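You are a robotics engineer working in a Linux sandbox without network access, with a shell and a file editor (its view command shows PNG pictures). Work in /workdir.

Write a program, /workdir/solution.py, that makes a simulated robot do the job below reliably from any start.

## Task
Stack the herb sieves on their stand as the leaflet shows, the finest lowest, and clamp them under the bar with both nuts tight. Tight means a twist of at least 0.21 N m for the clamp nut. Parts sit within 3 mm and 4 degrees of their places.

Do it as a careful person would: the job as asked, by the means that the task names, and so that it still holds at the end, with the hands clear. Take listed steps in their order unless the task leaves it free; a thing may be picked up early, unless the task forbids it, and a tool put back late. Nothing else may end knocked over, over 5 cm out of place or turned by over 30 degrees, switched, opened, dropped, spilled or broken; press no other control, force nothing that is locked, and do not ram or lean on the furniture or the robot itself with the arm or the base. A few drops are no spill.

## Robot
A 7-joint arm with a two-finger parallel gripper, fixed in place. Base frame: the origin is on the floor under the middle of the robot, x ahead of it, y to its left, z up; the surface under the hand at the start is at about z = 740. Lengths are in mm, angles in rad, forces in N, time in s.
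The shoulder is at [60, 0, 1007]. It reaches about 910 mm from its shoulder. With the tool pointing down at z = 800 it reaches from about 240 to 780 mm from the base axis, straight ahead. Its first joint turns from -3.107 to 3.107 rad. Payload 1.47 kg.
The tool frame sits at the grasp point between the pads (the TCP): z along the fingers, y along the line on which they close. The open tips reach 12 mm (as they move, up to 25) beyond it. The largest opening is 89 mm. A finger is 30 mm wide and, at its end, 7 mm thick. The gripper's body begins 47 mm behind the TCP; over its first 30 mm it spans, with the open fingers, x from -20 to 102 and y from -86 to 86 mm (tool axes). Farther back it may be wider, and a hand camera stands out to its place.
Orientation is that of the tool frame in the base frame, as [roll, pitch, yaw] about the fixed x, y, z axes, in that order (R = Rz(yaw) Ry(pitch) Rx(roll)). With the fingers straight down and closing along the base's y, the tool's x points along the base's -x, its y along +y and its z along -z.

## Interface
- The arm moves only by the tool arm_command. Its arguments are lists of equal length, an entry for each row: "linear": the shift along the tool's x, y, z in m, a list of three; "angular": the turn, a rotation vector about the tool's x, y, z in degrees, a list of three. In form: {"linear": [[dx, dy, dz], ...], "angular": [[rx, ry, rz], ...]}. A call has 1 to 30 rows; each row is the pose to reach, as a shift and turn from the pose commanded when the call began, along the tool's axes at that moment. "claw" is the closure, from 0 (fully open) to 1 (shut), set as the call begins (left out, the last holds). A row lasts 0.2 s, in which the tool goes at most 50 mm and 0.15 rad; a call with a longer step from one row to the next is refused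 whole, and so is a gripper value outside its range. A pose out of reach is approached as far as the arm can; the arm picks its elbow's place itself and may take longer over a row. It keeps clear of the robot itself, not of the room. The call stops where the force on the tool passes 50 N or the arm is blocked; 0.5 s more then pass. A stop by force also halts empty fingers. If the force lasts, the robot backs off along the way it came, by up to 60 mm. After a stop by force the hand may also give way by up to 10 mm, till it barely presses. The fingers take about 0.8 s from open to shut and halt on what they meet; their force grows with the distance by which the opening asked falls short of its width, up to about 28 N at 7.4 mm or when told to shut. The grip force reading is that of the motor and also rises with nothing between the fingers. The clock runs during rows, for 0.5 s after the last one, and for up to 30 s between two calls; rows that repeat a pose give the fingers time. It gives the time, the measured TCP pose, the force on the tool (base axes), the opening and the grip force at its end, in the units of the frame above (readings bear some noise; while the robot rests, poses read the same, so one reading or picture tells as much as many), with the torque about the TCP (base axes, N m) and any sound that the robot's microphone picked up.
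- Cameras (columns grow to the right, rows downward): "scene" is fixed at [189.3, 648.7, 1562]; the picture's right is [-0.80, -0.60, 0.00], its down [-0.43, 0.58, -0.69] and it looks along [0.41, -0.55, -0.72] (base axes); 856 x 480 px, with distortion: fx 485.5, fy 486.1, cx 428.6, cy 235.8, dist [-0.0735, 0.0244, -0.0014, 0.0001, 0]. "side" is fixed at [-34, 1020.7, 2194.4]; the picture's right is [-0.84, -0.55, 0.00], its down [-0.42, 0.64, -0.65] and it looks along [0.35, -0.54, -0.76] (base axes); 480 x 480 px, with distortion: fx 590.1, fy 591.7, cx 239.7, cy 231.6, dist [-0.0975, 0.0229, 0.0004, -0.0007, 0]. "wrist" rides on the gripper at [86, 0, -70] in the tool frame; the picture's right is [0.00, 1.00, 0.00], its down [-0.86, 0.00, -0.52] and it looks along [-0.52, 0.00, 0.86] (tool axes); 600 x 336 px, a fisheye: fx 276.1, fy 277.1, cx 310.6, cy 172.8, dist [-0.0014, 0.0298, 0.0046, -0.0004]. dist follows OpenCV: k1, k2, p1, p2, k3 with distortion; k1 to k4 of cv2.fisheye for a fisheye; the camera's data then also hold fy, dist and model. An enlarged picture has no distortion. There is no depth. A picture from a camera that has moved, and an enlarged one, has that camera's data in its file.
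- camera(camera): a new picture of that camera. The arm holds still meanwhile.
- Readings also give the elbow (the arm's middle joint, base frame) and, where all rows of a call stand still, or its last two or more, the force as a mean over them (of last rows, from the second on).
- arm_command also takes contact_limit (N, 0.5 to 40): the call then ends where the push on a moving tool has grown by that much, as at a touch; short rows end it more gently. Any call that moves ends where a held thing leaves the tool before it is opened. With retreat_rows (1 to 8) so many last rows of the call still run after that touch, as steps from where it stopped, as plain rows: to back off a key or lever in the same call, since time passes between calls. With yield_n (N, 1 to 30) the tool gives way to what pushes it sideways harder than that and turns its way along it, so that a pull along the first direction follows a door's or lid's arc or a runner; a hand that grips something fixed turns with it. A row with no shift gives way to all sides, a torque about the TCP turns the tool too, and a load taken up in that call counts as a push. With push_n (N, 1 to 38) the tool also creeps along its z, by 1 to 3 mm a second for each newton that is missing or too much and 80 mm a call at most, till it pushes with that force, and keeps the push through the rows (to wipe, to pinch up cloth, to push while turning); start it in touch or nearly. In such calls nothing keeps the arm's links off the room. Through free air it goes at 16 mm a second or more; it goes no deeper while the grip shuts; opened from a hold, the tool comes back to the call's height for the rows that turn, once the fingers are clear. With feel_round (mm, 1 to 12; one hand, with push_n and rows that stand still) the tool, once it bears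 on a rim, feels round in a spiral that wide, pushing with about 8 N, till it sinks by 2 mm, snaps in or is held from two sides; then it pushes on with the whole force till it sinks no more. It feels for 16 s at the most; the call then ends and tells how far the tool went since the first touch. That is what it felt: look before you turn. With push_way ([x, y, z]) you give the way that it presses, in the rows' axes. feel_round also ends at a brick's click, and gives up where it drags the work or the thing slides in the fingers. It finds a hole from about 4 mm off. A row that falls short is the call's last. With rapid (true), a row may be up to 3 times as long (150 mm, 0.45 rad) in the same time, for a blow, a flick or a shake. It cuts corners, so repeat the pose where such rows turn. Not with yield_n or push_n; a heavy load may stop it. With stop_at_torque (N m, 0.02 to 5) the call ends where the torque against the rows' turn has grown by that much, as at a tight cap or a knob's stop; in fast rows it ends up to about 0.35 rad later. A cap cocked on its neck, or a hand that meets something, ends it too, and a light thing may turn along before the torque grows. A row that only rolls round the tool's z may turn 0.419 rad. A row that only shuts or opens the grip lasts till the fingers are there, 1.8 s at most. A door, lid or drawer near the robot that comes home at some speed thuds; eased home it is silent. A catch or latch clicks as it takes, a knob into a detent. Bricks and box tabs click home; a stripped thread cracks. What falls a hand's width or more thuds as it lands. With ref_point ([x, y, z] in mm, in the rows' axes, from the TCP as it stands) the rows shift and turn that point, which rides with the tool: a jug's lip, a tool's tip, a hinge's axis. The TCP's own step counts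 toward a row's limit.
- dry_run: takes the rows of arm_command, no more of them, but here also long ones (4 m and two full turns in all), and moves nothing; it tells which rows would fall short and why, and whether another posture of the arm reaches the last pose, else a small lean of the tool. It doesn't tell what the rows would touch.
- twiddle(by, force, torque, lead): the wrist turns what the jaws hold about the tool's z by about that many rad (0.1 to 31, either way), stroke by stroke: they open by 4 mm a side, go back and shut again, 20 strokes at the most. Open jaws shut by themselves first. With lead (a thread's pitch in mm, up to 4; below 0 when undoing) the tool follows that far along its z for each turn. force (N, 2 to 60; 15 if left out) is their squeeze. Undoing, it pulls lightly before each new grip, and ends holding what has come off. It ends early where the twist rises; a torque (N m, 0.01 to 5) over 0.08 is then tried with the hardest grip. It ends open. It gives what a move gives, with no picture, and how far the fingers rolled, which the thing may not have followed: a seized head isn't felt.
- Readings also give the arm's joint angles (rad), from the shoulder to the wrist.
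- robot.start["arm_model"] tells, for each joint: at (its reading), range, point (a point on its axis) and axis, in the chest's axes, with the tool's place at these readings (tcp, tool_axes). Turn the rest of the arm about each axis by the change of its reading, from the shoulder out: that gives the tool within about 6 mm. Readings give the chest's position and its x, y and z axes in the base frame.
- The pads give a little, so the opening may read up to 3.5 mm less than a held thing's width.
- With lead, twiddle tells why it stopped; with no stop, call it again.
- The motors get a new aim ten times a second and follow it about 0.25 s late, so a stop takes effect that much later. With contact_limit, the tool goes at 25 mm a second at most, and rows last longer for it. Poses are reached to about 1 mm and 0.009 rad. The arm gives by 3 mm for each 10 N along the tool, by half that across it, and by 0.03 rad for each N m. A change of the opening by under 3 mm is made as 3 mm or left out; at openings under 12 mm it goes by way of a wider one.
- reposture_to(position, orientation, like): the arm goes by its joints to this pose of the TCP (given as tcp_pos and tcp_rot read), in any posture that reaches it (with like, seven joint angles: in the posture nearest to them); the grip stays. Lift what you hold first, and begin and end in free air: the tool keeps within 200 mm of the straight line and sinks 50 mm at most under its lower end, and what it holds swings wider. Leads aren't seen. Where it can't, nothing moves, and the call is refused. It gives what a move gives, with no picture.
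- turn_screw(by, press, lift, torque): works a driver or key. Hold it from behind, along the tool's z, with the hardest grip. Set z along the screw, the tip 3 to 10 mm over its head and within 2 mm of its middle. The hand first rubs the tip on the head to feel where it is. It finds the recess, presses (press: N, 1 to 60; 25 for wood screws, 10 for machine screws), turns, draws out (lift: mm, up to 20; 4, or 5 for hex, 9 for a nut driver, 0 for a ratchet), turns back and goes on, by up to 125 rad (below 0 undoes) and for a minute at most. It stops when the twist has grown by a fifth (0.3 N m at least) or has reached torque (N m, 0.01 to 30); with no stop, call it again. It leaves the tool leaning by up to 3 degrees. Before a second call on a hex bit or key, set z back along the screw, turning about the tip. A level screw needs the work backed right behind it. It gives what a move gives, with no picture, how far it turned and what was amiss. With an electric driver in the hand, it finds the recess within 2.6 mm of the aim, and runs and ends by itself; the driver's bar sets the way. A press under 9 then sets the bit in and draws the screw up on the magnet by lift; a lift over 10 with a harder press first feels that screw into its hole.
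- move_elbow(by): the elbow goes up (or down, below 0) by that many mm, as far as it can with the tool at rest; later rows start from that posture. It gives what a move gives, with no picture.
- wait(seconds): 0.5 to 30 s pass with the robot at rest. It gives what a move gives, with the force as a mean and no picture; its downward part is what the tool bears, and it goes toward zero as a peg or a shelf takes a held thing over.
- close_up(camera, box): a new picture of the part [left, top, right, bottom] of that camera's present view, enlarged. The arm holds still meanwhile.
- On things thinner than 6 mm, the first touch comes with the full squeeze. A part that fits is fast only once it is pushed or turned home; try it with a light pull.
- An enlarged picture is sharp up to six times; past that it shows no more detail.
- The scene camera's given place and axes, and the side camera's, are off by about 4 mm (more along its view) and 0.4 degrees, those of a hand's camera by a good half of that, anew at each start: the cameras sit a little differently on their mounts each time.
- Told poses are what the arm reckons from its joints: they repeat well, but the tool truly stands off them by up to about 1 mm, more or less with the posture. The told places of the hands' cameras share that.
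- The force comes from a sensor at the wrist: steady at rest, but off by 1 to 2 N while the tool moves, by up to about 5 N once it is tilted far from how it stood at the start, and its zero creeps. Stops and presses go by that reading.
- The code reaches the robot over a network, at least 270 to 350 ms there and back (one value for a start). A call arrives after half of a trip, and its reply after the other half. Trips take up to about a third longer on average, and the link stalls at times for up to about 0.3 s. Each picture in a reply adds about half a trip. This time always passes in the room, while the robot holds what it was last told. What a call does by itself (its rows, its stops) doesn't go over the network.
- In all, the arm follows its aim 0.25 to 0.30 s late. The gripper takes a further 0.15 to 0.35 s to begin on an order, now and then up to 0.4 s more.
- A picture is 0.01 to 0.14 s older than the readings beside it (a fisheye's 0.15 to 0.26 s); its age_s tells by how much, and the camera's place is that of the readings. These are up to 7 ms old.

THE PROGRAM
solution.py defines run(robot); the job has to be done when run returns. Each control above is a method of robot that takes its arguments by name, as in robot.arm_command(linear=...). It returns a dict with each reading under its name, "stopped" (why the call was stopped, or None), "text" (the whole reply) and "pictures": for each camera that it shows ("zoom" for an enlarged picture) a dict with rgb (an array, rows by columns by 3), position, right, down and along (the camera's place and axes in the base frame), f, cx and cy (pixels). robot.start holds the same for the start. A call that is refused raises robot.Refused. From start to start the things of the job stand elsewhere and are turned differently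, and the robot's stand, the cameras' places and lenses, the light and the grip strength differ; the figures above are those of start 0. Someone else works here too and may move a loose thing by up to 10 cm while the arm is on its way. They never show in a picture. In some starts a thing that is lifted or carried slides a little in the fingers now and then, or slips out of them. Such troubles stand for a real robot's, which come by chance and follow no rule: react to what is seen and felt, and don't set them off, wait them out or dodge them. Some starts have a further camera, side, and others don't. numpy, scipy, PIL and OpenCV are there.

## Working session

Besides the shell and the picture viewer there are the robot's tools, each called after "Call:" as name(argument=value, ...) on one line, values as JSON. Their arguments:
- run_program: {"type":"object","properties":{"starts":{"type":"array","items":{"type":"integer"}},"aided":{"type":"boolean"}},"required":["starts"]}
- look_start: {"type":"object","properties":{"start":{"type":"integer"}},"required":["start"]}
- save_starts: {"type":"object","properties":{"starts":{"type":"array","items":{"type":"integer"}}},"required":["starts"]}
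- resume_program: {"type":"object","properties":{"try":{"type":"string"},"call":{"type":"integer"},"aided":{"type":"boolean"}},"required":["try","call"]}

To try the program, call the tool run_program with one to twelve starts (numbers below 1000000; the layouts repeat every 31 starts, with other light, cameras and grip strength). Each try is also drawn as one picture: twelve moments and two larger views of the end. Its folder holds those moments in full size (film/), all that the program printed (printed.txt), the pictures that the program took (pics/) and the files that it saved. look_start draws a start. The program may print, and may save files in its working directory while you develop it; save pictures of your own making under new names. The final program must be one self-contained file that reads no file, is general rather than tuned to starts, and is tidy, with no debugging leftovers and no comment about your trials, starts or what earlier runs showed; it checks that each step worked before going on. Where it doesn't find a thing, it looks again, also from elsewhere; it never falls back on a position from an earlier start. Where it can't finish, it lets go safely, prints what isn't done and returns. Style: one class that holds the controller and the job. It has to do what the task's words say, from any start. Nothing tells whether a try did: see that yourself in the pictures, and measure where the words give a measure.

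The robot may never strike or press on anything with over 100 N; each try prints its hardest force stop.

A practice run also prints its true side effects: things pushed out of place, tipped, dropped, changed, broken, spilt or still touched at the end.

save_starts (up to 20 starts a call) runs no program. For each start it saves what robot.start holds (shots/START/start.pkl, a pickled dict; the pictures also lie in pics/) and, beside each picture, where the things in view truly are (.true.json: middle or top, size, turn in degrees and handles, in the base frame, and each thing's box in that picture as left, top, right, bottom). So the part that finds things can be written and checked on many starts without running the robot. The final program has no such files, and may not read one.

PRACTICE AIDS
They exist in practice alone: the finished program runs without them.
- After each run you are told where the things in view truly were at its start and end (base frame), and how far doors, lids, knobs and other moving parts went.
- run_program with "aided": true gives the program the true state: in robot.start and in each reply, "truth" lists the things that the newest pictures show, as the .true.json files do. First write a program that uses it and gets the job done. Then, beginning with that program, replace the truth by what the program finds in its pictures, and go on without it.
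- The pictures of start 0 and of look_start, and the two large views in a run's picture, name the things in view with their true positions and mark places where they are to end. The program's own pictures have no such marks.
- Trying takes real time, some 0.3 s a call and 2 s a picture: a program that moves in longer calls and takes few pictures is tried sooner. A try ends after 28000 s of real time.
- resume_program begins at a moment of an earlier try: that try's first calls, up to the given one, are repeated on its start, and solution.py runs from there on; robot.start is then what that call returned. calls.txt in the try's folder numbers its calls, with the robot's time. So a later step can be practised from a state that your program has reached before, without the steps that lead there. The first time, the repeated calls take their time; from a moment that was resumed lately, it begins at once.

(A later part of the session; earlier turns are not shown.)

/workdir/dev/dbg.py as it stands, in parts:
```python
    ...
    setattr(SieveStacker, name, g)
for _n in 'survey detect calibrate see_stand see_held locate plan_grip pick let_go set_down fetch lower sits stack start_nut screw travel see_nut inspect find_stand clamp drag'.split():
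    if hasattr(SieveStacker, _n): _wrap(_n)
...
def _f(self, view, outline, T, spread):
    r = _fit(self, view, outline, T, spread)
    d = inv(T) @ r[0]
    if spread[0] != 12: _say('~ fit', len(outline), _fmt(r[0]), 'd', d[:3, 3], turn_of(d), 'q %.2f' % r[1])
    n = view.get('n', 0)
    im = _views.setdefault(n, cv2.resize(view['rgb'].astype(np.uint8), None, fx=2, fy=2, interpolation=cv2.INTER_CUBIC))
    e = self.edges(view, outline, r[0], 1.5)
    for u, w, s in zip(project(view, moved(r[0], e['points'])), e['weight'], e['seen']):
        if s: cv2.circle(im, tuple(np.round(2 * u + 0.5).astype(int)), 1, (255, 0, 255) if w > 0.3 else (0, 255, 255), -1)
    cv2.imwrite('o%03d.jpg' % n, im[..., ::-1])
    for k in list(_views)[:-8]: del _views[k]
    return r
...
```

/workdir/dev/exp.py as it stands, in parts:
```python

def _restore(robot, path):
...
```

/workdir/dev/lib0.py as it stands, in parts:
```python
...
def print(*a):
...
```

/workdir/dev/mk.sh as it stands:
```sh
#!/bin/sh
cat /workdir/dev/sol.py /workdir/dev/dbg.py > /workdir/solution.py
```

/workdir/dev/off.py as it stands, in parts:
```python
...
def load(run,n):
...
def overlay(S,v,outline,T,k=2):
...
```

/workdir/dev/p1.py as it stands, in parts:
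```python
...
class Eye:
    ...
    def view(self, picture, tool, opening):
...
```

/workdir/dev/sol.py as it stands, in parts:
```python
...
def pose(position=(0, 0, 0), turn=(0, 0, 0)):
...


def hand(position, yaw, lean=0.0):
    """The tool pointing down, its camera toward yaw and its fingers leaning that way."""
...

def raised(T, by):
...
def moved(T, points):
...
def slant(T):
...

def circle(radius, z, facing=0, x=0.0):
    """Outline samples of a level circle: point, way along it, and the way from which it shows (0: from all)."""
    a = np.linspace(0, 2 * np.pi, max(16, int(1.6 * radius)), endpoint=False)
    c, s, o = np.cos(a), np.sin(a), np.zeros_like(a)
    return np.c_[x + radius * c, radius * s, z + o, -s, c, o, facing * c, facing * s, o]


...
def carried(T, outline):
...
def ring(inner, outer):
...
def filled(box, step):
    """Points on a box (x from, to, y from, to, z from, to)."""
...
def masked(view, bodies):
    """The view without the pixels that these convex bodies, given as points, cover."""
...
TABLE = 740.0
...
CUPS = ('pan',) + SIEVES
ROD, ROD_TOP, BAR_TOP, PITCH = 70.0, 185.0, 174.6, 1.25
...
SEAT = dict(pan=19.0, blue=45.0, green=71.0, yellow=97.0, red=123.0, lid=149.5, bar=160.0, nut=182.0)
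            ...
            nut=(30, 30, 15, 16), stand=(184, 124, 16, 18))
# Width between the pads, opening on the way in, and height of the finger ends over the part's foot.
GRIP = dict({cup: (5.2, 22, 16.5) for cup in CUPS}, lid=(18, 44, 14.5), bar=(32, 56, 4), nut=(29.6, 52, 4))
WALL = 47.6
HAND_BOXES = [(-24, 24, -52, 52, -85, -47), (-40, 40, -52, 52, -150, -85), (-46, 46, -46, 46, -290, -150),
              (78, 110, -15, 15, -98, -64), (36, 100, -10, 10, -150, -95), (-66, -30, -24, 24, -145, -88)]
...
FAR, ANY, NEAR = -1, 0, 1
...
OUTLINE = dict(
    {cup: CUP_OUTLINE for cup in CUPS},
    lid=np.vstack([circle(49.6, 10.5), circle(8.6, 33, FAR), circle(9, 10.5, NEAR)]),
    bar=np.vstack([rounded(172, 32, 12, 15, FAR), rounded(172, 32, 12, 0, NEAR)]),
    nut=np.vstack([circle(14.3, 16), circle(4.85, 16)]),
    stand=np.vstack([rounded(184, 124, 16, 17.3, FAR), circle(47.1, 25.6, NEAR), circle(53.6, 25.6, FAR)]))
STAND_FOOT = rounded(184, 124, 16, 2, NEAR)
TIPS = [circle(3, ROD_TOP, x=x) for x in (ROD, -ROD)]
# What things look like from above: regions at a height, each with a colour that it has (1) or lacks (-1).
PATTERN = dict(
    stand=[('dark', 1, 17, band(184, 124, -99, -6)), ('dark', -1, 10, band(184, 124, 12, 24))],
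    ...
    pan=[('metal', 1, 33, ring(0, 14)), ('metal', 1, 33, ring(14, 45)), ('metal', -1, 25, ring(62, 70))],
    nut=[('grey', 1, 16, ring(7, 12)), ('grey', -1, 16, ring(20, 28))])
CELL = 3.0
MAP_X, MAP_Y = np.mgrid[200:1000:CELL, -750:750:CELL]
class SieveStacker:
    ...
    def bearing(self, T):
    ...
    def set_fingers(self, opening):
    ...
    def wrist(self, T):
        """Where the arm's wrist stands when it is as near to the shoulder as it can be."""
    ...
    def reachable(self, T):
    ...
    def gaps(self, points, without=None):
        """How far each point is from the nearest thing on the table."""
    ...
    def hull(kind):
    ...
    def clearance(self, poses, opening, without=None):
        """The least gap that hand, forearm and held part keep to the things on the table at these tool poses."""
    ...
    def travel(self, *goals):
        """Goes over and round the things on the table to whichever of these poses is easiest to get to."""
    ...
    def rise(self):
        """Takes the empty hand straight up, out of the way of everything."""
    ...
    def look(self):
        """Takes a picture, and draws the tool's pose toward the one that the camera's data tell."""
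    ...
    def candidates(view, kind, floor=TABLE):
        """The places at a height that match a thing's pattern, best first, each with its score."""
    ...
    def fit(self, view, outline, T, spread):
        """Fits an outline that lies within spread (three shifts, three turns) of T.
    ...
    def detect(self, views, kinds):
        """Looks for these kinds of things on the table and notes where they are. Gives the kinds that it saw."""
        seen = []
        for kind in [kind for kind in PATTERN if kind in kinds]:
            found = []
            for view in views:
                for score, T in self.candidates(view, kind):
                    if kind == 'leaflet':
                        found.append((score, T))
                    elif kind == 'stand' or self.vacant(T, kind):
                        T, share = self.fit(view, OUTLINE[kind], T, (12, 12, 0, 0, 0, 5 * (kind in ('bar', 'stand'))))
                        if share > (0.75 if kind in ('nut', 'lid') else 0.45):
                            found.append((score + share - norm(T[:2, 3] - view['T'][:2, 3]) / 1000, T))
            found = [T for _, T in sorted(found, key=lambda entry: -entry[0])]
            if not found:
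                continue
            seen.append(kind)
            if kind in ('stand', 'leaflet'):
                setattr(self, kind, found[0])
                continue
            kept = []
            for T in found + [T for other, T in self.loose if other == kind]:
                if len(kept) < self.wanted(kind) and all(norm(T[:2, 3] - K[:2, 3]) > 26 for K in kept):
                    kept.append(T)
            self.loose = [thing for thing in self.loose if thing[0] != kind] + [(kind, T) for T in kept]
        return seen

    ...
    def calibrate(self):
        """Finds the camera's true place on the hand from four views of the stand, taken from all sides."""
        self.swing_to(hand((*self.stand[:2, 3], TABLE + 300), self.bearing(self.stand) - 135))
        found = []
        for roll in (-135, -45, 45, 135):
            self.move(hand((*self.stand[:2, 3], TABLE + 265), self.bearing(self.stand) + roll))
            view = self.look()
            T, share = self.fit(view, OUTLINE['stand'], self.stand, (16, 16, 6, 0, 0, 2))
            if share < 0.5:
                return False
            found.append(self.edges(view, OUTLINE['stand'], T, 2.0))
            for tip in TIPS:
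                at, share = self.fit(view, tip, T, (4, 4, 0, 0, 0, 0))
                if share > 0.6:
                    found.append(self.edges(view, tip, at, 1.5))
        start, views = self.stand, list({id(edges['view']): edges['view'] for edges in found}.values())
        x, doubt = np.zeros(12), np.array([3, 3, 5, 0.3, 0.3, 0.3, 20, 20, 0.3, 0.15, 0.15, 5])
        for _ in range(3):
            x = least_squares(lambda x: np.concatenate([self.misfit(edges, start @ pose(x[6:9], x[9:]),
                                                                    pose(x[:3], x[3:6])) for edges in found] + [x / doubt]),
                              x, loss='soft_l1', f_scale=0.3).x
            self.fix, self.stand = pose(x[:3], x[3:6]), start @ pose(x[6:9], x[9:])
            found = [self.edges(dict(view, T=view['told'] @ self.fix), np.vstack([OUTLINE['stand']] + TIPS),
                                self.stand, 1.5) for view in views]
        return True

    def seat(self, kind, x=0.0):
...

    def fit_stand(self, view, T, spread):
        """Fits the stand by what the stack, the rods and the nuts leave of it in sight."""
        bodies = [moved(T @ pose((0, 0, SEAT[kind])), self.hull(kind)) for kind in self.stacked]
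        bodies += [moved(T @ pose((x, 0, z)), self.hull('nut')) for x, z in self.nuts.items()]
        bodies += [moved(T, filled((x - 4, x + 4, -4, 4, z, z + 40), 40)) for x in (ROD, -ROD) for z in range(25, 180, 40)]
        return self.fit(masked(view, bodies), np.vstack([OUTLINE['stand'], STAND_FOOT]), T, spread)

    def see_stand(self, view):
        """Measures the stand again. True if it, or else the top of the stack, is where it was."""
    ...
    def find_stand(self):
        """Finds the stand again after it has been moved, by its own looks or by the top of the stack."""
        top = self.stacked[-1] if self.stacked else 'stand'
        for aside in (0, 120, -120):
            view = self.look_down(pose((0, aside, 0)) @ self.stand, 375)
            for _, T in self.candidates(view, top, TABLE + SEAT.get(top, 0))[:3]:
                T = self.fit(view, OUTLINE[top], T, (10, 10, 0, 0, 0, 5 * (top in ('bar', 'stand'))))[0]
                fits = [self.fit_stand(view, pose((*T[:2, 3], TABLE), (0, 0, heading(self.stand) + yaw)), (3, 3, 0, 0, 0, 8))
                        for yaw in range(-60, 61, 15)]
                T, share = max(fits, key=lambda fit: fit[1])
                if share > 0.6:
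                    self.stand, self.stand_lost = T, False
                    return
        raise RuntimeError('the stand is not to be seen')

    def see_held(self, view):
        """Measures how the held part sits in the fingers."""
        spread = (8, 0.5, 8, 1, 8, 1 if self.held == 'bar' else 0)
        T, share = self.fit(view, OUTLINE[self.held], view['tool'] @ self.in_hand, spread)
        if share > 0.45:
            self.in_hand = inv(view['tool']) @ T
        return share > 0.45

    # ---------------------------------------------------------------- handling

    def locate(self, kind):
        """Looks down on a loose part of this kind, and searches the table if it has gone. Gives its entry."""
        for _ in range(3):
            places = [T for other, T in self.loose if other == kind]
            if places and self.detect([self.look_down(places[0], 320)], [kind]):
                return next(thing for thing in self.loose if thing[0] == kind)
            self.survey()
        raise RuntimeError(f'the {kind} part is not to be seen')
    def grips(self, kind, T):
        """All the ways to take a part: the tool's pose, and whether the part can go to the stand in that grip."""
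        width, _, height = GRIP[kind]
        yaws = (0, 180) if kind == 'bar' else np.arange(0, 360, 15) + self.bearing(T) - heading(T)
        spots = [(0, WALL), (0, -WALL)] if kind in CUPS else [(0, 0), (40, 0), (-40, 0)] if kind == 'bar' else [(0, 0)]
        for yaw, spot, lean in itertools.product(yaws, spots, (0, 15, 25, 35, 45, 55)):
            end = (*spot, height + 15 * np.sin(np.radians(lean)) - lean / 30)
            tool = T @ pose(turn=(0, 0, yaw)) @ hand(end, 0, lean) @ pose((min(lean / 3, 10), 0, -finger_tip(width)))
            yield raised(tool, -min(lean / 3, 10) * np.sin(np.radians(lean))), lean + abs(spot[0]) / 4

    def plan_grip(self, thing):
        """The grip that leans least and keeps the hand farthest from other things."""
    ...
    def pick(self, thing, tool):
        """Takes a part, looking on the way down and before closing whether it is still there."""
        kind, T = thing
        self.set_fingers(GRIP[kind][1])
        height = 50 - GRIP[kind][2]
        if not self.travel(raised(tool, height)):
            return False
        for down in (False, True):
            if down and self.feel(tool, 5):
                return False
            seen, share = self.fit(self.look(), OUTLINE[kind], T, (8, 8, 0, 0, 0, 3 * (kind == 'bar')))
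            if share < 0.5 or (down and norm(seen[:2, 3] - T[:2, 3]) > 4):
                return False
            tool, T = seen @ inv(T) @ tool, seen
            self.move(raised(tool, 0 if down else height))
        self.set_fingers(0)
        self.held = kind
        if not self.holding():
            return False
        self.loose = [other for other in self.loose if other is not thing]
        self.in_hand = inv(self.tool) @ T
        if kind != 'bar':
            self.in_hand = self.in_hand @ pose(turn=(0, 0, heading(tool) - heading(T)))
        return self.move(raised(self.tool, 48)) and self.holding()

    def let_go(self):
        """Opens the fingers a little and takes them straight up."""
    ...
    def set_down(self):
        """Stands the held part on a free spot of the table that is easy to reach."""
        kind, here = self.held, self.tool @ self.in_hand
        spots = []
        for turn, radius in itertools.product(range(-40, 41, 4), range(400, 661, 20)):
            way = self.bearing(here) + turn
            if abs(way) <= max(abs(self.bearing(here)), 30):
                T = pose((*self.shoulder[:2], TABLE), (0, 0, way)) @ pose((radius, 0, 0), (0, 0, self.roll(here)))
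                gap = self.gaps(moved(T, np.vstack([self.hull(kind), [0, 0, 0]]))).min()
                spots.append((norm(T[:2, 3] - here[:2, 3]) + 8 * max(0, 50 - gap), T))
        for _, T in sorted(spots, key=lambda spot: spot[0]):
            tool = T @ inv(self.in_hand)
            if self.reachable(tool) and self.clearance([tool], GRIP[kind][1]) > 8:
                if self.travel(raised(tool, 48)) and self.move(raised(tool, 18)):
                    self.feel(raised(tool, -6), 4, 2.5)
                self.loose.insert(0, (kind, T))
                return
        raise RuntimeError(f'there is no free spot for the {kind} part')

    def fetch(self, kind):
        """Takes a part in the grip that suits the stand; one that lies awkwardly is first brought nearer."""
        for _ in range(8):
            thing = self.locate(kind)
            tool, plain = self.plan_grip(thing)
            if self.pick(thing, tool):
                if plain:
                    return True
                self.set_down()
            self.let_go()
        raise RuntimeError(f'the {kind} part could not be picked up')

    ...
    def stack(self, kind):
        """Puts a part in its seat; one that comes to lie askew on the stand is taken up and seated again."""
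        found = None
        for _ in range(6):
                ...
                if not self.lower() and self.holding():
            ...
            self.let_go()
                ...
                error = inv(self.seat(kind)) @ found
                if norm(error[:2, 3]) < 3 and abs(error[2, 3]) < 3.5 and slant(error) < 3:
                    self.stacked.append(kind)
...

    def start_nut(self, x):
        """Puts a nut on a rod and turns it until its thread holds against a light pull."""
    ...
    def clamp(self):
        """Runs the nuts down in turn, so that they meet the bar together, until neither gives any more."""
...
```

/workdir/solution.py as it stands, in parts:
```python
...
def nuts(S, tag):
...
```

```bash
cd /workdir && cat > /tmp/t8.py <<'EOF'
import sys,re; sys.path.insert(0,'/workdir/dev')
from off import *
def rods(S,T):
    return [moved(T, filled((x - 4, x + 4, -4, 4, z, z + 40), 40)) for x in (ROD, -ROD) for z in range(25, 180, 40)]
ims=[]
for d in sorted(glob.glob('runs/01[78]_*')):
    L=open(d+'/log.txt').read(); out=[]
    for m in re.finditer(r'> inspect \((\w+)\).*?\* look (\d+)',L,re.S):
        kind,n=m[1],int(m[2]); S,v=load(os.path.basename(d),n)
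        vm=masked(v,rods(S,S.stand)) if kind!='bar' else v
        T0,q0=S.fit(v,OUTLINE[kind],S.seat(kind),(1.5,1.5,0,0,0,1.*(kind=='bar')))
        T1,q1=S.fit(vm,OUTLINE[kind],S.seat(kind),(1.5,1.5,0,0,0,1.*(kind=='bar')))
        T2,q2=S.fit(vm,OUTLINE[kind],S.seat(kind),(2,2,6,5*(kind!='bar'),5,0))
        e=inv(S.seat(kind))@T2
        out.append('%s%d %.2f/%.2f/%.2f z%.1f s%.1f'%(kind[:2],n,q0,q1,q2,e[2,3],slant(e)))
        if d.endswith('start2') and kind in('blue','green'): ims.append(overlay(S,vm,OUTLINE[kind],T1)[100:600,300:950])
    print(d[5:],' | '.join(out))
Image.fromarray(np.hstack(ims[::2])).save('/tmp/a.png')
EOF
time python3 /tmp/t8.py
```

```text
017_start1 pa12 0.81/0.87/0.90 z-1.0 s0.6 | bl17 0.74/0.81/0.86 z0.9 s1.0 | gr22 0.72/0.77/0.80 z-0.5 s0.9 | ye27 0.86/0.87/0.89 z-0.2 s0.6 | re33 0.34/0.34/0.38 z-9.6 s1.1 | re41 0.78/0.79/0.81 z-0.4 s0.3 | li49 0.86/0.88/0.93 z-0.6 s1.4 | ba54 0.90/0.90/0.91 z-2.0 s0.7
017_start3 pa20 0.76/0.82/0.86 z-1.2 s1.2 | bl25 0.65/0.70/0.71 z0.2 s0.6 | gr30 0.64/0.68/0.74 z-0.4 s0.9 | ye35 0.75/0.74/0.77 z-0.0 s0.9 | re43 0.67/0.68/0.73 z-1.2 s0.3 | li51 0.81/0.83/0.92 z-0.3 s1.7 | ba56 0.81/0.81/0.95 z-3.0 s1.2
018_start10 pa12 0.74/0.81/0.84 z-1.0 s1.3 | bl17 0.65/0.69/0.71 z-0.2 s1.0 | gr22 0.53/0.57/0.65 z-1.1 s0.6 | ye27 0.75/0.74/0.78 z-0.2 s0.7 | re35 0.64/0.65/0.72 z-1.3 s0.2 | li43 0.81/0.83/0.91 z0.4 s1.0 | ba48 0.78/0.78/0.97 z-3.2 s1.2
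018_start11 pa12 0.81/0.88/0.89 z-0.6 s0.9 | bl17 0.59/0.64/0.68 z-0.4 s0.6 | gr22 0.64/0.68/0.75 z-0.8 s0.5 | ye27 0.81/0.81/0.84 z0.1 s0.9 | re35 0.67/0.68/0.75 z-0.9 s0.6 | li43 0.85/0.86/0.92 z0.3 s0.7 | ba48 0.89/0.89/0.97 z-2.2 s1.0
018_start12 pa12 0.84/0.89/0.93 z-0.9 s0.3 | bl17 0.81/0.87/0.88 z-0.1 s0.6 | gr22 0.73/0.78/0.83 z-0.6 s0.7 | ye27 0.82/0.82/0.85 z0.0 s0.8 | re32 0.77/0.78/0.81 z-0.3 s0.8 | li40 0.89/0.92/0.94 z-0.4 s1.0 | ba45 0.92/0.92/0.90 z-0.6 s0.8 | ba49 0.91/0.91/0.92 z-1.8 s0.9 | ba53 0.93/0.93/0.89 z-1.5 s0.9
018_start13 pa12 0.80/0.86/0.90 z-0.9 s0.3 | bl17 0.73/0.78/0.81 z-0.5 s0.4 | gr22 0.69/0.74/0.78 z-0.6 s0.6 | ye27 0.75/0.75/0.83 z-0.8 s0.7 | re32 0.75/0.75/0.81 z-0.8 s0.4 | li40 0.91/0.93/0.94 z-0.2 s0.6 | ba45 0.89/0.89/0.90 z-1.8 s0.6
018_start2 pa16 0.77/0.80/0.81 z-0.7 s1.1 | bl21 0.64/0.67/0.61 z3.4 s3.0 | bl24 0.62/0.68/0.67 z0.2 s0.7 | gr29 0.56/0.60/0.67 z-1.0 s0.9 | ye34 0.66/0.65/0.68 z0.2 s1.2 | re42 0.66/0.67/0.70 z-0.7 s0.5 | li50 0.76/0.78/0.90 z0.6 s1.1 | ba55 0.83/0.83/0.89 z-2.7 s1.2
018_start4 pa12 0.85/0.91/0.91 z-0.4 s0.6 | bl17 0.72/0.79/0.79 z-0.0 s0.4 | gr23 0.69/0.73/0.78 z-0.5 s0.9 | ye29 0.81/0.81/0.84 z0.2 s1.0 | re37 0.76/0.78/0.79 z0.2 s0.5 | li42 0.88/0.90/0.94 z-0.3 s1.2 | ba53 0.91/0.91/0.95 z-1.6 s0.4
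018_start6 pa12 0.83/0.89/0.91 z-0.9 s0.4 | bl16 0.35/0.35/0.40 z-3.1 s9.1 | bl24 0.73/0.76/0.82 z-0.5 s0.5 | gr29 0.64/0.68/0.77 z-1.0 s0.7 | ye34 0.81/0.82/0.85 z-0.3 s0.7 | re42 0.76/0.76/0.81 z-0.9 s0.3 | li50 0.88/0.89/0.93 z-0.1 s1.0 | ba55 0.86/0.86/0.91 z-2.1 s0.6
018_start7 pa12 0.86/0.91/0.91 z-0.2 s0.3 | bl17 0.74/0.79/0.80 z-0.2 s0.3 | gr22 0.68/0.72/0.75 z-0.1 s1.0 | ye27 0.78/0.78/0.79 z0.1 s0.6 | re35 0.75/0.76/0.78 z-0.4 s0.4 | li43 0.84/0.86/0.94 z-0.4 s1.6 | ba48 0.91/0.91/0.97 z-1.9 s0.6
real	0m12.177s
user	0m12.164s
sys	0m0.257s
```

View /tmp/a.png

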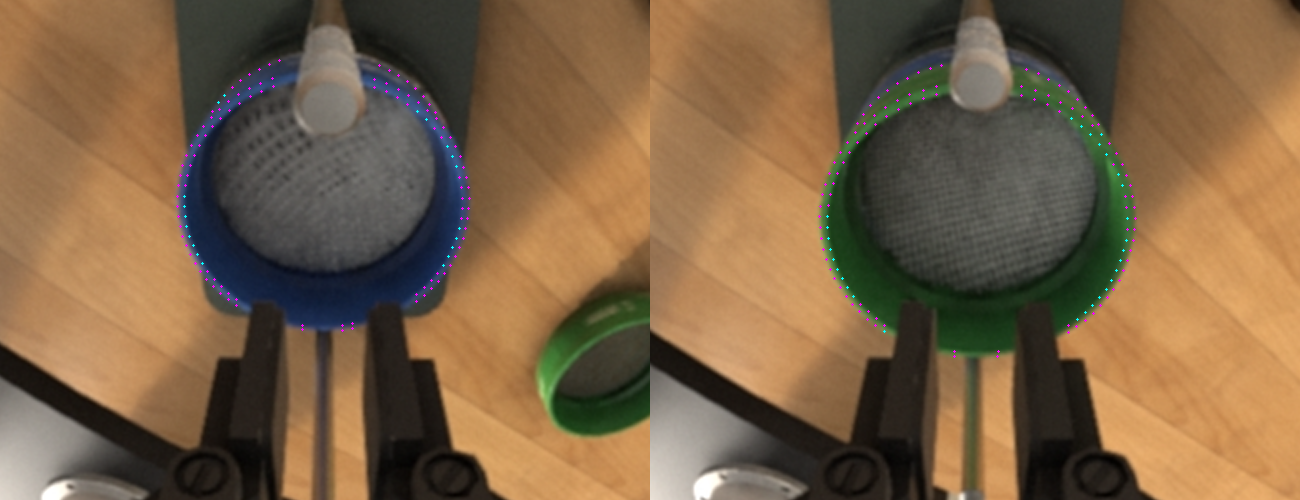

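```bash
cd /workdir && cat > /tmp/t9.py <<'EOF'
import sys,re,json; sys.path.insert(0,'/workdir/dev')
from off import *
S,v=load('018_start7',3); print(S.shoulder)
S.state['joint angles'][6]=0
for kind in ('red','lid','bar','nut'):
    for r in range(700,1000,2):
        T=pose((S.shoulder[0]+r,0,TABLE))
        if not any(S.reachable(t) and S.reachable(raised(t,55)) for t,_ in S.grips(kind,T)): print(kind,r); break
for th in (25,30,35,40,45,50,55):
    for r in range(700,1000,2):
        t=hand((S.shoulder[0]+r-44.5,0,TABLE+22),0,th)@pose((0,0,-24.6))
        if not S.reachable(t): print(th,r); break
for s in range(20):
    d=pickle.load(open('shots/%d/start.pkl'%s,'rb')); sh=np.add(d['chest position'],d['arm_model']['point'][0])
    tr={}
    for f in glob.glob('shots/%d/pics/*true.json'%s):
        j=json.load(open(f)); 
        for t in (j if isinstance(j,list) else j.get('things',[])): tr[t['name']+str(round(t['centre'][0]))]=t['centre']
    print(s,sh,sorted([(round(norm(np.array(c[:2])-sh[:2])),k[:9]) for k,c in tr.items()],reverse=True)[:4])
EOF
python3 /tmp/t9.py
```

```text
[  59.9    0.  1007.1]
red 894
lid 884
bar 922
nut 882
25 868
30 886
35 900
40 912
45 922
50 930
55 934
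0 [  60.    0. 1007.] [(850, 'red sieve'), (782, 'blue siev'), (685, 'sieve lid'), (684, 'yellow si')]
1 [  60.     0.1 1006.9] [(748, 'sieve lid'), (713, 'red sieve'), (680, 'yellow si'), (680, 'catch pan')]
2 [  60.     0.1 1007.1] [(791, 'sieve lid'), (768, 'red sieve'), (683, 'clamp nut'), (629, 'yellow si')]
3 [  59.8    0.  1007. ] [(767, 'red sieve'), (725, 'sieve lid'), (668, 'yellow si'), (636, 'clamp bar')]
4 [  60.1   -0.1 1007. ] [(812, 'red sieve'), (700, 'yellow si'), (687, 'catch pan'), (683, 'blue siev')]
5 [  59.9   -0.1 1007. ] [(783, 'sieve lid'), (689, 'clamp nut'), (670, 'yellow si'), (638, 'clamp bar')]
6 [  59.8    0.  1007. ] [(828, 'red sieve'), (742, 'sieve lid'), (682, 'clamp nut'), (633, 'clamp bar')]
7 [  59.9    0.  1007.1] [(858, 'red sieve'), (800, 'sieve lid'), (675, 'clamp nut'), (666, 'yellow si')]
8 [  60.    -0.2 1007.1] [(723, 'clamp nut'), (718, 'red sieve'), (701, 'yellow si'), (695, 'clamp nut')]
9 [  60.     0.1 1007. ] [(845, 'red sieve'), (752, 'sieve lid'), (667, 'clamp bar'), (648, 'clamp nut')]
10 [  60.    -0.1 1007. ] [(844, 'red sieve'), (775, 'sieve lid'), (650, 'yellow si'), (647, 'clamp nut')]
11 [  60.     0.  1006.9] [(836, 'sieve lid'), (763, 'red sieve'), (656, 'yellow si'), (626, 'clamp nut')]
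12 [  60.    0. 1007.] [(771, 'sieve lid'), (689, 'clamp nut'), (663, 'yellow si'), (661, 'blue siev')]
13 [  60.     0.  1007.1] [(821, 'sieve lid'), (678, 'clamp nut'), (646, 'yellow si'), (626, 'red sieve')]
14 [  60.     0.2 1007.1] [(824, 'red sieve'), (759, 'clamp nut'), (680, 'yellow si'), (670, 'sieve lid')]
15 [  60.1   -0.2 1007.1] [(846, 'red sieve'), (723, 'yellow si'), (687, 'clamp nut'), (634, 'catch pan')]
16 [  59.9   -0.1 1007.1] [(771, 'sieve lid'), (684, 'red sieve'), (675, 'clamp bar'), (654, 'clamp nut')]
17 [  60.     0.  1006.9] [(848, 'red sieve'), (696, 'yellow si'), (686, 'clamp nut'), (684, 'clamp bar')]
18 [  60.     0.  1006.9] [(816, 'sieve lid'), (729, 'red sieve'), (704, 'clamp bar'), (681, 'yellow si')]
19 [  60.     0.  1007.2] [(849, 'red sieve'), (779, 'sieve lid'), (659, 'catch pan'), (632, 'yellow si')]
```

```bash
cd /workdir && cp dev/sol.py dev/sol_v3.py && python3 - <<'EOF'
p='dev/sol.py'; s=open(p).read()
def rep(a,b,n=1):
    global s
    assert s.count(a)==n,(a,s.count(a))
    s=s.replace(a,b)
rep('''def circle(radius, z, facing=0, x=0.0):
    """Outline samples of a level circle: point, way along it, and the way from which it shows (0: from all)."""
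    a = np.linspace(0, 2 * np.pi, max(16, int(1.6 * radius)), endpoint=False)
    c, s, o = np.cos(a), np.sin(a), np.zeros_like(a)
    return np.c_[x + radius * c, radius * s, z + o, -s, c, o, facing * c, facing * s, o]
''','''def circle(radius, z, facing=0, upward=0, x=0.0):
    """Outline samples of a level circle: point, way along it, and the way from which it shows (0: from all)."""
    a = np.linspace(0, 2 * np.pi, max(16, int(1.6 * radius)), endpoint=False)
    c, s, o = np.cos(a), np.sin(a), np.zeros_like(a)
    return np.c_[x + radius * c, radius * s, z + o, -s, c, o, facing * c, facing * s, upward + o]
''')
rep('''# Width between the pads, opening on the way in, and height of the finger ends over the part's foot.
GRIP = dict({cup: (5.2, 22, 16.5) for cup in CUPS}, lid=(18, 44, 14.5), bar=(32, 56, 4), nut=(29.6, 52, 4))
WALL = 47.6
''','''# The ways in which a dropped nut may lie, as its pose over the table.
LIE = dict(nut=pose(), edgewise=pose((10.75, 0, 14.5), (0, -90, 0)), overturned=pose((0, 0, 16), (0, 180, 0)))
# The leaning grips from which a quarter turn of the hand brings a lying nut to its next lie.
QUARTER_TURN = dict(overturned=(hand((0, 0, 5.25), 0, 60) @ pose((10.6, 0, -23.9)), 'edgewise'),
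                    edgewise=(hand((0, 0, 14.5), 0, 60) @ pose((1, 0, -23.3)), 'nut'))
NOT_ROUND = ('stand', 'bar', 'edgewise')
# Width between the pads, opening on the way in, and height of the finger ends over the part's foot.
GRIP = dict(dict.fromkeys(CUPS, (5.2, 22, 16.5)), lid=(18, 44, 14.5), bar=(32, 56, 4), **dict.fromkeys(LIE, (29.6, 52, 4)))
WALL = 47.6
''')
rep('''    nut=np.vstack([circle(14.3, 16), circle(4.85, 16)]),
''','''    nut=np.vstack([circle(14.3, 16), circle(4.85, 16)]),
    overturned=carried(LIE['overturned'], np.vstack([circle(14.3, 5.5), circle(8.5, 0), circle(4.85, 0)])),
    edgewise=carried(LIE['edgewise'], np.vstack([circle(14.6, 16, NEAR), circle(14.6, 5.5, NEAR), circle(8.5, 0, NEAR, -2),
                                                 circle(4.85, 16, upward=1), circle(4.85, 0, upward=-1)])),
''')
rep('''    nut=[('grey', 1, 16, ring(7, 12)), ('grey', -1, 16, ring(20, 28))])
''','''    nut=[('grey', 1, 16, ring(7, 12)), ('grey', -1, 16, ring(20, 28))],
    edgewise=[('metal', 1, 15, ring(0, 7)), ('wood', 1, 8, ring(24, 32))])
''')
rep("(12, 12, 0, 0, 0, 5 * (kind in ('bar', 'stand'))))","(12, 12, 0, 0, 0, 5 * (kind in NOT_ROUND)))")
rep("(10, 10, 0, 0, 0, 5 * (top in ('bar', 'stand'))))","(10, 10, 0, 0, 0, 5 * (top in NOT_ROUND)))")
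rep('''                            found.append((score + share - norm(T[:2, 3] - view['T'][:2, 3]) / 1000, T))
''','''                            found.append((score + share - norm(T[:2, 3] - view['T'][:2, 3]) / 1000, T))
                for score, T in self.candidates(view, 'edgewise') if kind == 'nut' and 'bar' in self.stacked else []:
                    if score > 0.85 and self.gaps(np.linspace(raised(T, 60), view['T'], 40)[:, :3, 3]).min() > 20:
                        found.append((score, T))
''')
rep('''    def fit_stand(self, view, T, spread):
        """Fits the stand by what the stack, the rods and the nuts leave of it in sight."""
        bodies = [moved(T @ pose((0, 0, SEAT[kind])), self.hull(kind)) for kind in self.stacked]
        bodies += [moved(T @ pose((x, 0, z)), self.hull('nut')) for x, z in self.nuts.items()]
        bodies += [moved(T, filled((x - 4, x + 4, -4, 4, z, z + 40), 40)) for x in (ROD, -ROD) for z in range(25, 180, 40)]
        return self.fit(masked(view, bodies), np.vstack([OUTLINE['stand'], STAND_FOOT]), T, spread)
''','''    def fit_stand(self, view, T, spread):
        """Fits the stand by what the stack, the rods and the nuts leave of it in sight."""
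        bodies = [moved(T @ pose((0, 0, SEAT[kind])), self.hull(kind)) for kind in self.stacked]
        bodies += [moved(T @ pose((x, 0, z)), self.hull('nut')) for x, z in self.nuts.items()]
        return self.fit(masked(view, bodies + list(moved(T, RODS))), np.vstack([OUTLINE['stand'], STAND_FOOT]), T, spread)
''')
rep('''TIPS = [circle(3, ROD_TOP, x=x) for x in (ROD, -ROD)]
''','''TIPS = [circle(3, ROD_TOP, x=x) for x in (ROD, -ROD)]
RODS = [filled((x - 4, x + 4, -4, 4, z, z + 40), 40) for x in (ROD, -ROD) for z in range(25, 180, 40)]
''')
rep('''    # ---------------------------------------------------------------- handling
''','''    def see_lie(self, view, T):
        """How a loose nut near this place lies, and its pose, with x pointing outward or along its hub."""
        outward = pose(T[:3, 3], (0, 0, self.bearing(T)))
        fits = [(lie, *self.fit(view, OUTLINE[lie], outward @ pose(turn=(0, 0, yaw)), (8, 8, 0, 0, 0, 10 * (lie in NOT_ROUND))))
                for lie in LIE for yaw in (range(0, 360, 20) if lie in NOT_ROUND else [0])]
        lie, T, share = max(fits, key=lambda fit: fit[2])
        return lie if share > 0.6 else None, T

    # ---------------------------------------------------------------- handling
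''')
rep("yaws = (0, 180) if kind == 'bar' else","yaws = (0, 180) if kind in NOT_ROUND else")
rep("(8, 8, 0, 0, 0, 3 * (kind == 'bar')))","(8, 8, 0, 0, 0, 3 * (kind in NOT_ROUND)))")
rep("""        if kind != 'bar':
            self.in_hand""","""        if kind not in NOT_ROUND:
            self.in_hand""")
rep('''        """Stands the held part on a free spot of the table that is easy to reach."""
        kind, here = self.held, self.tool @ self.in_hand
        spots = []
        for turn, radius in itertools.product(range(-40, 41, 4), range(400, 661, 20)):
            way = self.bearing(here) + turn
            if abs(way) <= max(abs(self.bearing(here)), 30):
                T = pose((*self.shoulder[:2], TABLE), (0, 0, way)) @ pose((radius, 0, 0), (0, 0, self.roll(here)))
                gap = self.gaps(moved(T, np.vstack([self.hull(kind), [0, 0, 0]]))).min()
                spots.append((norm(T[:2, 3] - here[:2, 3]) + 8 * max(0, 50 - gap), T))
''','''        """Stands the held part on a free spot that is easy to reach; a nut goes where there is room to turn it over."""
        kind, here = self.held, self.tool @ self.in_hand
        radii, rolls, room = ((480, 500), (0, 40), 120) if kind == 'nut' else (range(400, 661, 20), [self.roll(here)], 50)
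        spots = []
        for turn, radius, roll in itertools.product(range(-60, 61, 4), radii, rolls):
            way = self.bearing(here) + turn
            if abs(way) <= max(abs(self.bearing(here)), 30):
                T = pose((*self.shoulder[:2], TABLE), (0, 0, way)) @ pose((radius, 0, 0), (0, 0, roll))
                gap = self.gaps(moved(T, np.vstack([self.hull(kind), [0, 0, 0]]))).min()
                spots.append((norm(T[:2, 3] - here[:2, 3]) + 8 * max(0, room - gap) + roll, T))
''')
rep('''    def fetch(self, kind):
        """Takes a part in the grip that suits the stand; one that lies awkwardly is first brought nearer."""
        for _ in range(8):
            thing = self.locate(kind)
            tool, plain = self.plan_grip(thing)
''','''    def stands_upright(self, thing):
        """Looks closely at a loose nut. One that lies on its back or edge gets a quarter turn, or first room for that."""
        self.set_fingers(GRIP['nut'][1])
        self.travel(raised(self.plan_grip(thing)[0], 46))
        lie, T = self.see_lie(self.look(), thing[1])
        if lie == 'nut':
            return True
        self.loose = [other for other in self.loose if other is not thing]
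        if lie is not None:
            grip, after = QUARTER_TURN[lie]
            tool = T @ grip
            room = (self.reachable(tool) and self.reachable(raised(tool, 55)) and self.clearance([tool], GRIP[lie][1]) > 10
                    and norm(self.wrist(tool) - self.shoulder) > 260)
            if self.pick((lie, T), tool if room else self.plan_grip((lie, T))[0]):
                self.held, self.in_hand = 'nut', self.in_hand @ LIE[lie] @ inv(LIE[after if room else lie])
                self.set_down()
            self.let_go()
        return False

    def fetch(self, kind):
        """Takes a part in the grip that suits the stand; one that lies awkwardly is first brought nearer."""
        for _ in range(12):
            thing = self.locate(kind)
            if kind == 'nut' and not self.stands_upright(thing):
                continue
            tool, plain = self.plan_grip(thing)
''')
rep('''            view = self.look()
            for spread in ((2, 2, 6, 5, 5, 0), (14, 14, 10, 12, 12, 4 * (kind == 'bar'))):
                T, share = self.fit(view, OUTLINE[kind], self.seat(kind), spread)
                if share > 0.55 and T[2, 3] > self.seat(kind)[2, 3] - 5:
                    self.see_stand(masked(view, [moved(T, self.hull(kind))]))
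                    self.stand_lost = False
                    return T
            if self.see_stand(view):
''','''            view, bar = self.look(), kind == 'bar'
            seated, askew = (self.fit(masked(view, moved(self.stand, RODS)), OUTLINE[kind], self.seat(kind), spread)
                             for spread in ((1.5, 1.5, 0, 0, 0, bar), (14, 14, 10, 0 if bar else 12, 12, 4 * bar)))
            T, share = seated if seated[1] > max(0.5, askew[1] - 0.2) else askew
            if share > 0.5 and T[2, 3] > self.seat(kind)[2, 3] - 5:
                self.see_stand(masked(view, [moved(T, self.hull(kind))]))
                self.stand_lost = False
                return T
            if self.see_stand(view):
''')
open(p,'w').write(s)
EOF
sed -i "s/find_stand clamp drag'/find_stand clamp stands_upright see_lie'/; s/if spread\[0\] != 12: _say/if spread[0] != 12 and spread[5] != 10 and spread[5] != 8: _say/" dev/dbg.py
cat > /tmp/t8.py <<'EOF'
import sys,re; sys.path.insert(0,'/workdir/dev')
from off import *
for d in sorted(glob.glob('runs/01[78]_*')):
    L=open(d+'/log.txt').read(); out=[]
    for m in re.finditer(r'> inspect \((\w+)\).*?\* look (\d+)',L,re.S):
        kind,n=m[1],int(m[2]); S,v=load(os.path.basename(d),n); bar=kind=='bar'
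        a,b=(S.fit(masked(v, moved(S.stand, RODS)), OUTLINE[kind], S.seat(kind), spread) for spread in ((1.5, 1.5, 0, 0, 0, bar), (14, 14, 10, 0 if bar else 12, 12, 4 * bar)))
        e=inv(S.seat(kind))@b[0]; e0=inv(S.seat(kind))@a[0]
        out.append('%s %.2f/%.2f d%.1f z%.0f s%.0f'%(kind[:2],a[1],b[1],norm(e0[:2,3]),e[2,3],slant(e)))
    print(d[5:],' | '.join(out)); out=[]
    for m in re.finditer(r'> pick \(\(nut <(\S+) (\S+).*?\* look (\d+)',L,re.S):
        S,v=load(os.path.basename(d),int(m[3])); q=[]
        f=S.fit; S.fit=lambda *a:(lambda r:(q.append(r[1]),r)[1])(f(*a))
        lie,T=S.see_lie(v,pose((float(m[1]),float(m[2]),TABLE)))
        out.append('%s %.2f %.2f %.2f'%(lie,q[0],max(q[1:-1]),q[-1]))
    print('     ',' | '.join(out))
EOF
time python3 /tmp/t8.py
```

```text
017_start1 pa 0.87/0.65 d0.7 z-1 s7 | bl 0.81/0.86 d0.3 z1 s1 | gr 0.77/0.80 d0.7 z-0 s1 | ye 0.87/0.89 d0.4 z-0 s1 | re 0.34/0.61 d0.5 z-22 s3 | re 0.79/0.81 d0.7 z-0 s0 | li 0.88/0.93 d0.5 z-1 s1 | ba 0.91/0.98 d0.5 z-2 s1
      nut 0.93 0.48 0.31 | nut 0.94 0.45 0.31
017_start3 pa 0.82/0.86 d0.1 z-1 s1 | bl 0.70/0.70 d0.4 z0 s1 | gr 0.68/0.74 d0.4 z-0 s1 | ye 0.74/0.77 d0.6 z-0 s1 | re 0.68/0.73 d1.5 z-1 s0 | li 0.83/0.92 d0.7 z-0 s2 | ba 0.82/0.97 d0.3 z-3 s1
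      nut 0.90 0.47 0.28 | nut 0.89 0.42 0.30
018_start10 pa 0.81/0.68 d1.0 z-1 s3 | bl 0.69/0.70 d0.3 z-0 s1 | gr 0.57/0.55 d0.6 z1 s2 | ye 0.74/0.78 d0.6 z-0 s1 | re 0.65/0.71 d0.4 z-1 s0 | li 0.83/0.91 d0.8 z0 s1 | ba 0.79/0.98 d0.6 z-3 s1
      nut 0.88 0.41 0.26 | nut 0.86 0.40 0.28
018_start11 pa 0.88/0.89 d0.7 z-1 s1 | bl 0.64/0.56 d0.4 z2 s3 | gr 0.68/0.75 d0.7 z-1 s0 | ye 0.81/0.84 d0.6 z0 s1 | re 0.68/0.64 d1.0 z0 s2 | li 0.86/0.92 d0.9 z0 s1 | ba 0.90/0.98 d0.4 z-2 s1
      nut 0.94 0.49 0.32 | nut 0.93 0.47 0.30
018_start12 pa 0.89/0.66 d0.7 z-1 s10 | bl 0.87/0.88 d0.5 z-0 s1 | gr 0.78/0.83 d0.8 z-1 s1 | ye 0.82/0.85 d0.8 z0 s1 | re 0.78/0.80 d1.4 z-0 s1 | li 0.92/0.94 d0.8 z-0 s1 | ba 0.93/0.94 d1.5 z-1 s1 | ba 0.91/0.95 d0.3 z-2 s1 | ba 0.93/0.95 d1.6 z-1 s0
      nut 0.94 0.49 0.33 | nut 0.92 0.52 0.31
018_start13 pa 0.86/0.67 d1.1 z-2 s5 | bl 0.78/0.71 d0.6 z1 s3 | gr 0.74/0.78 d1.3 z-1 s1 | ye 0.75/0.83 d0.4 z-1 s1 | re 0.75/0.80 d0.3 z-1 s0 | li 0.93/0.94 d0.2 z-0 s1 | ba 0.90/0.97 d1.0 z-2 s0
      nut 0.95 0.44 0.34 | nut 0.94 0.47 0.33
018_start2 pa 0.80/0.70 d0.4 z-1 s4 | bl 0.67/0.61 d0.9 z3 s3 | bl 0.68/0.61 d1.2 z4 s3 | gr 0.60/0.67 d0.5 z-1 s1 | ye 0.65/0.67 d0.7 z0 s1 | re 0.67/0.65 d0.4 z1 s2 | li 0.78/0.90 d0.3 z1 s1 | ba 0.83/0.97 d0.6 z-3 s1
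      nut 0.80 0.41 0.29 | nut 0.87 0.44 0.28
018_start4 pa 0.91/0.91 d0.7 z-0 s1 | bl 0.79/0.75 d1.3 z0 s1 | gr 0.73/0.78 d1.0 z-0 s1 | ye 0.81/0.84 d0.4 z0 s1 | re 0.78/0.63 d1.1 z1 s5 | li 0.90/0.94 d0.6 z-0 s1 | ba 0.91/0.97 d0.4 z-2 s0
      nut 0.92 0.49 0.29 | nut 0.94 0.50 0.32 | nut 0.93 0.45 0.30
018_start6 pa 0.89/0.71 d0.6 z-0 s5 | bl 0.35/0.61 d0.7 z-18 s6 | bl 0.76/0.79 d1.5 z-1 s0 | gr 0.68/0.76 d0.1 z-1 s1 | ye 0.82/0.85 d0.4 z-0 s1 | re 0.76/0.73 d0.4 z0 s1 | li 0.89/0.93 d1.3 z-0 s1 | ba 0.88/0.99 d0.3 z-2 s1
      nut 0.94 0.46 0.32 | nut 0.94 0.47 0.32
018_start7 pa 0.91/0.88 d0.8 z-0 s1 | bl 0.79/0.80 d0.7 z-0 s0 | gr 0.72/0.74 d0.4 z-0 s1 | ye 0.78/0.79 d0.5 z0 s1 | re 0.76/0.78 d0.5 z-0 s0 | li 0.86/0.94 d0.3 z-0 s2 | ba 0.91/0.98 d0.2 z-2 s0
      nut 0.94 0.39 0.31 | nut 0.94 0.41 0.30 | overturned 0.52 0.57 0.86 | overturned 0.50 0.49 0.85 | overturned 0.50 0.46 0.87 | overturned 0.49 0.51 0.87 | overturned 0.51 0.53 0.85 | overturned 0.53 0.51 0.85 | overturned 0.45 0.51 0.84
real	0m38.712s
user	0m38.672s
sys	0m0.360s
```

```bash
cd /workdir && python3 - <<'EOF'
p='dev/sol.py'; s=open(p).read()
s=s.replace("T[2, 3] > self.seat(kind)[2, 3] - 5:","T[2, 3] > self.seat(kind)[2, 3] - 8:").replace("abs(error[2, 3]) < 3.5 and","error[2, 3] < 3.5 and")
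open(p,'w').write(s)
EOF
cat dev/sol.py dev/dbg.py dev/exp.py > solution.py; cat >> solution.py <<'EOF'
def _run(robot):
    S = _restore(robot, '/workdir/runs/018_start7/v073.pkl'); S.loose = []
    S.start_nut(-ROD); S.clamp(); S.rise()
EOF
```

```text
(no output)
```

Call:
resume_program(try="018_start7", call=295, aided=true)

```text
start 7: the program ran to its end; ended at 1031 s after 121 calls; force stops 0; side effects: none; picture: runs/020_start7/film.png
truly, at the start (base frame, mm): sieve stand middle [510.0, -5.0, 832.0], turned 18.0 degrees; catch pan middle [515.0, -443.0, 756.0], turned 77.0 degrees; blue sieve middle [460.0, 201.0, 756.0], turned 162.0 degrees; green sieve middle [484.0, -252.0, 756.0], turned 13.0 degrees; yellow sieve middle [656.0, -297.0, 756.0], turned 30.0 degrees; red sieve middle [821.0, -396.0, 756.0], turned -166.0 degrees; sieve lid middle [797.0, 312.0, 756.0], turned -8.0 degrees; clamp bar middle [697.0, -31.0, 747.0], turned 108.0 degrees; clamp nut middle [562.0, 387.0, 748.0], turned 174.0 degrees; clamp nut middle [626.0, 368.0, 748.0], turned 132.0 degrees
truly, at the end (base frame, mm): sieve stand middle [510.0, -5.0, 832.0], turned 18.0 degrees; catch pan middle [510.0, -5.0, 775.0], turned 140.0 degrees; blue sieve middle [510.0, -4.0, 801.0], turned 154.0 degrees; green sieve middle [510.0, -5.0, 827.0], turned 61.0 degrees; yellow sieve middle [510.0, -5.0, 853.0], turned 71.0 degrees; red sieve middle [510.0, -5.0, 879.0], turned -113.0 degrees; sieve lid middle [510.0, -6.0, 906.0], turned -13.0 degrees; clamp bar middle [511.0, -6.0, 907.0], turned -162.0 degrees; clamp nut middle [577.0, 16.0, 923.0], turned -115.0 degrees; clamp nut middle [443.0, -27.0, 923.0], turned 33.0 degrees
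```

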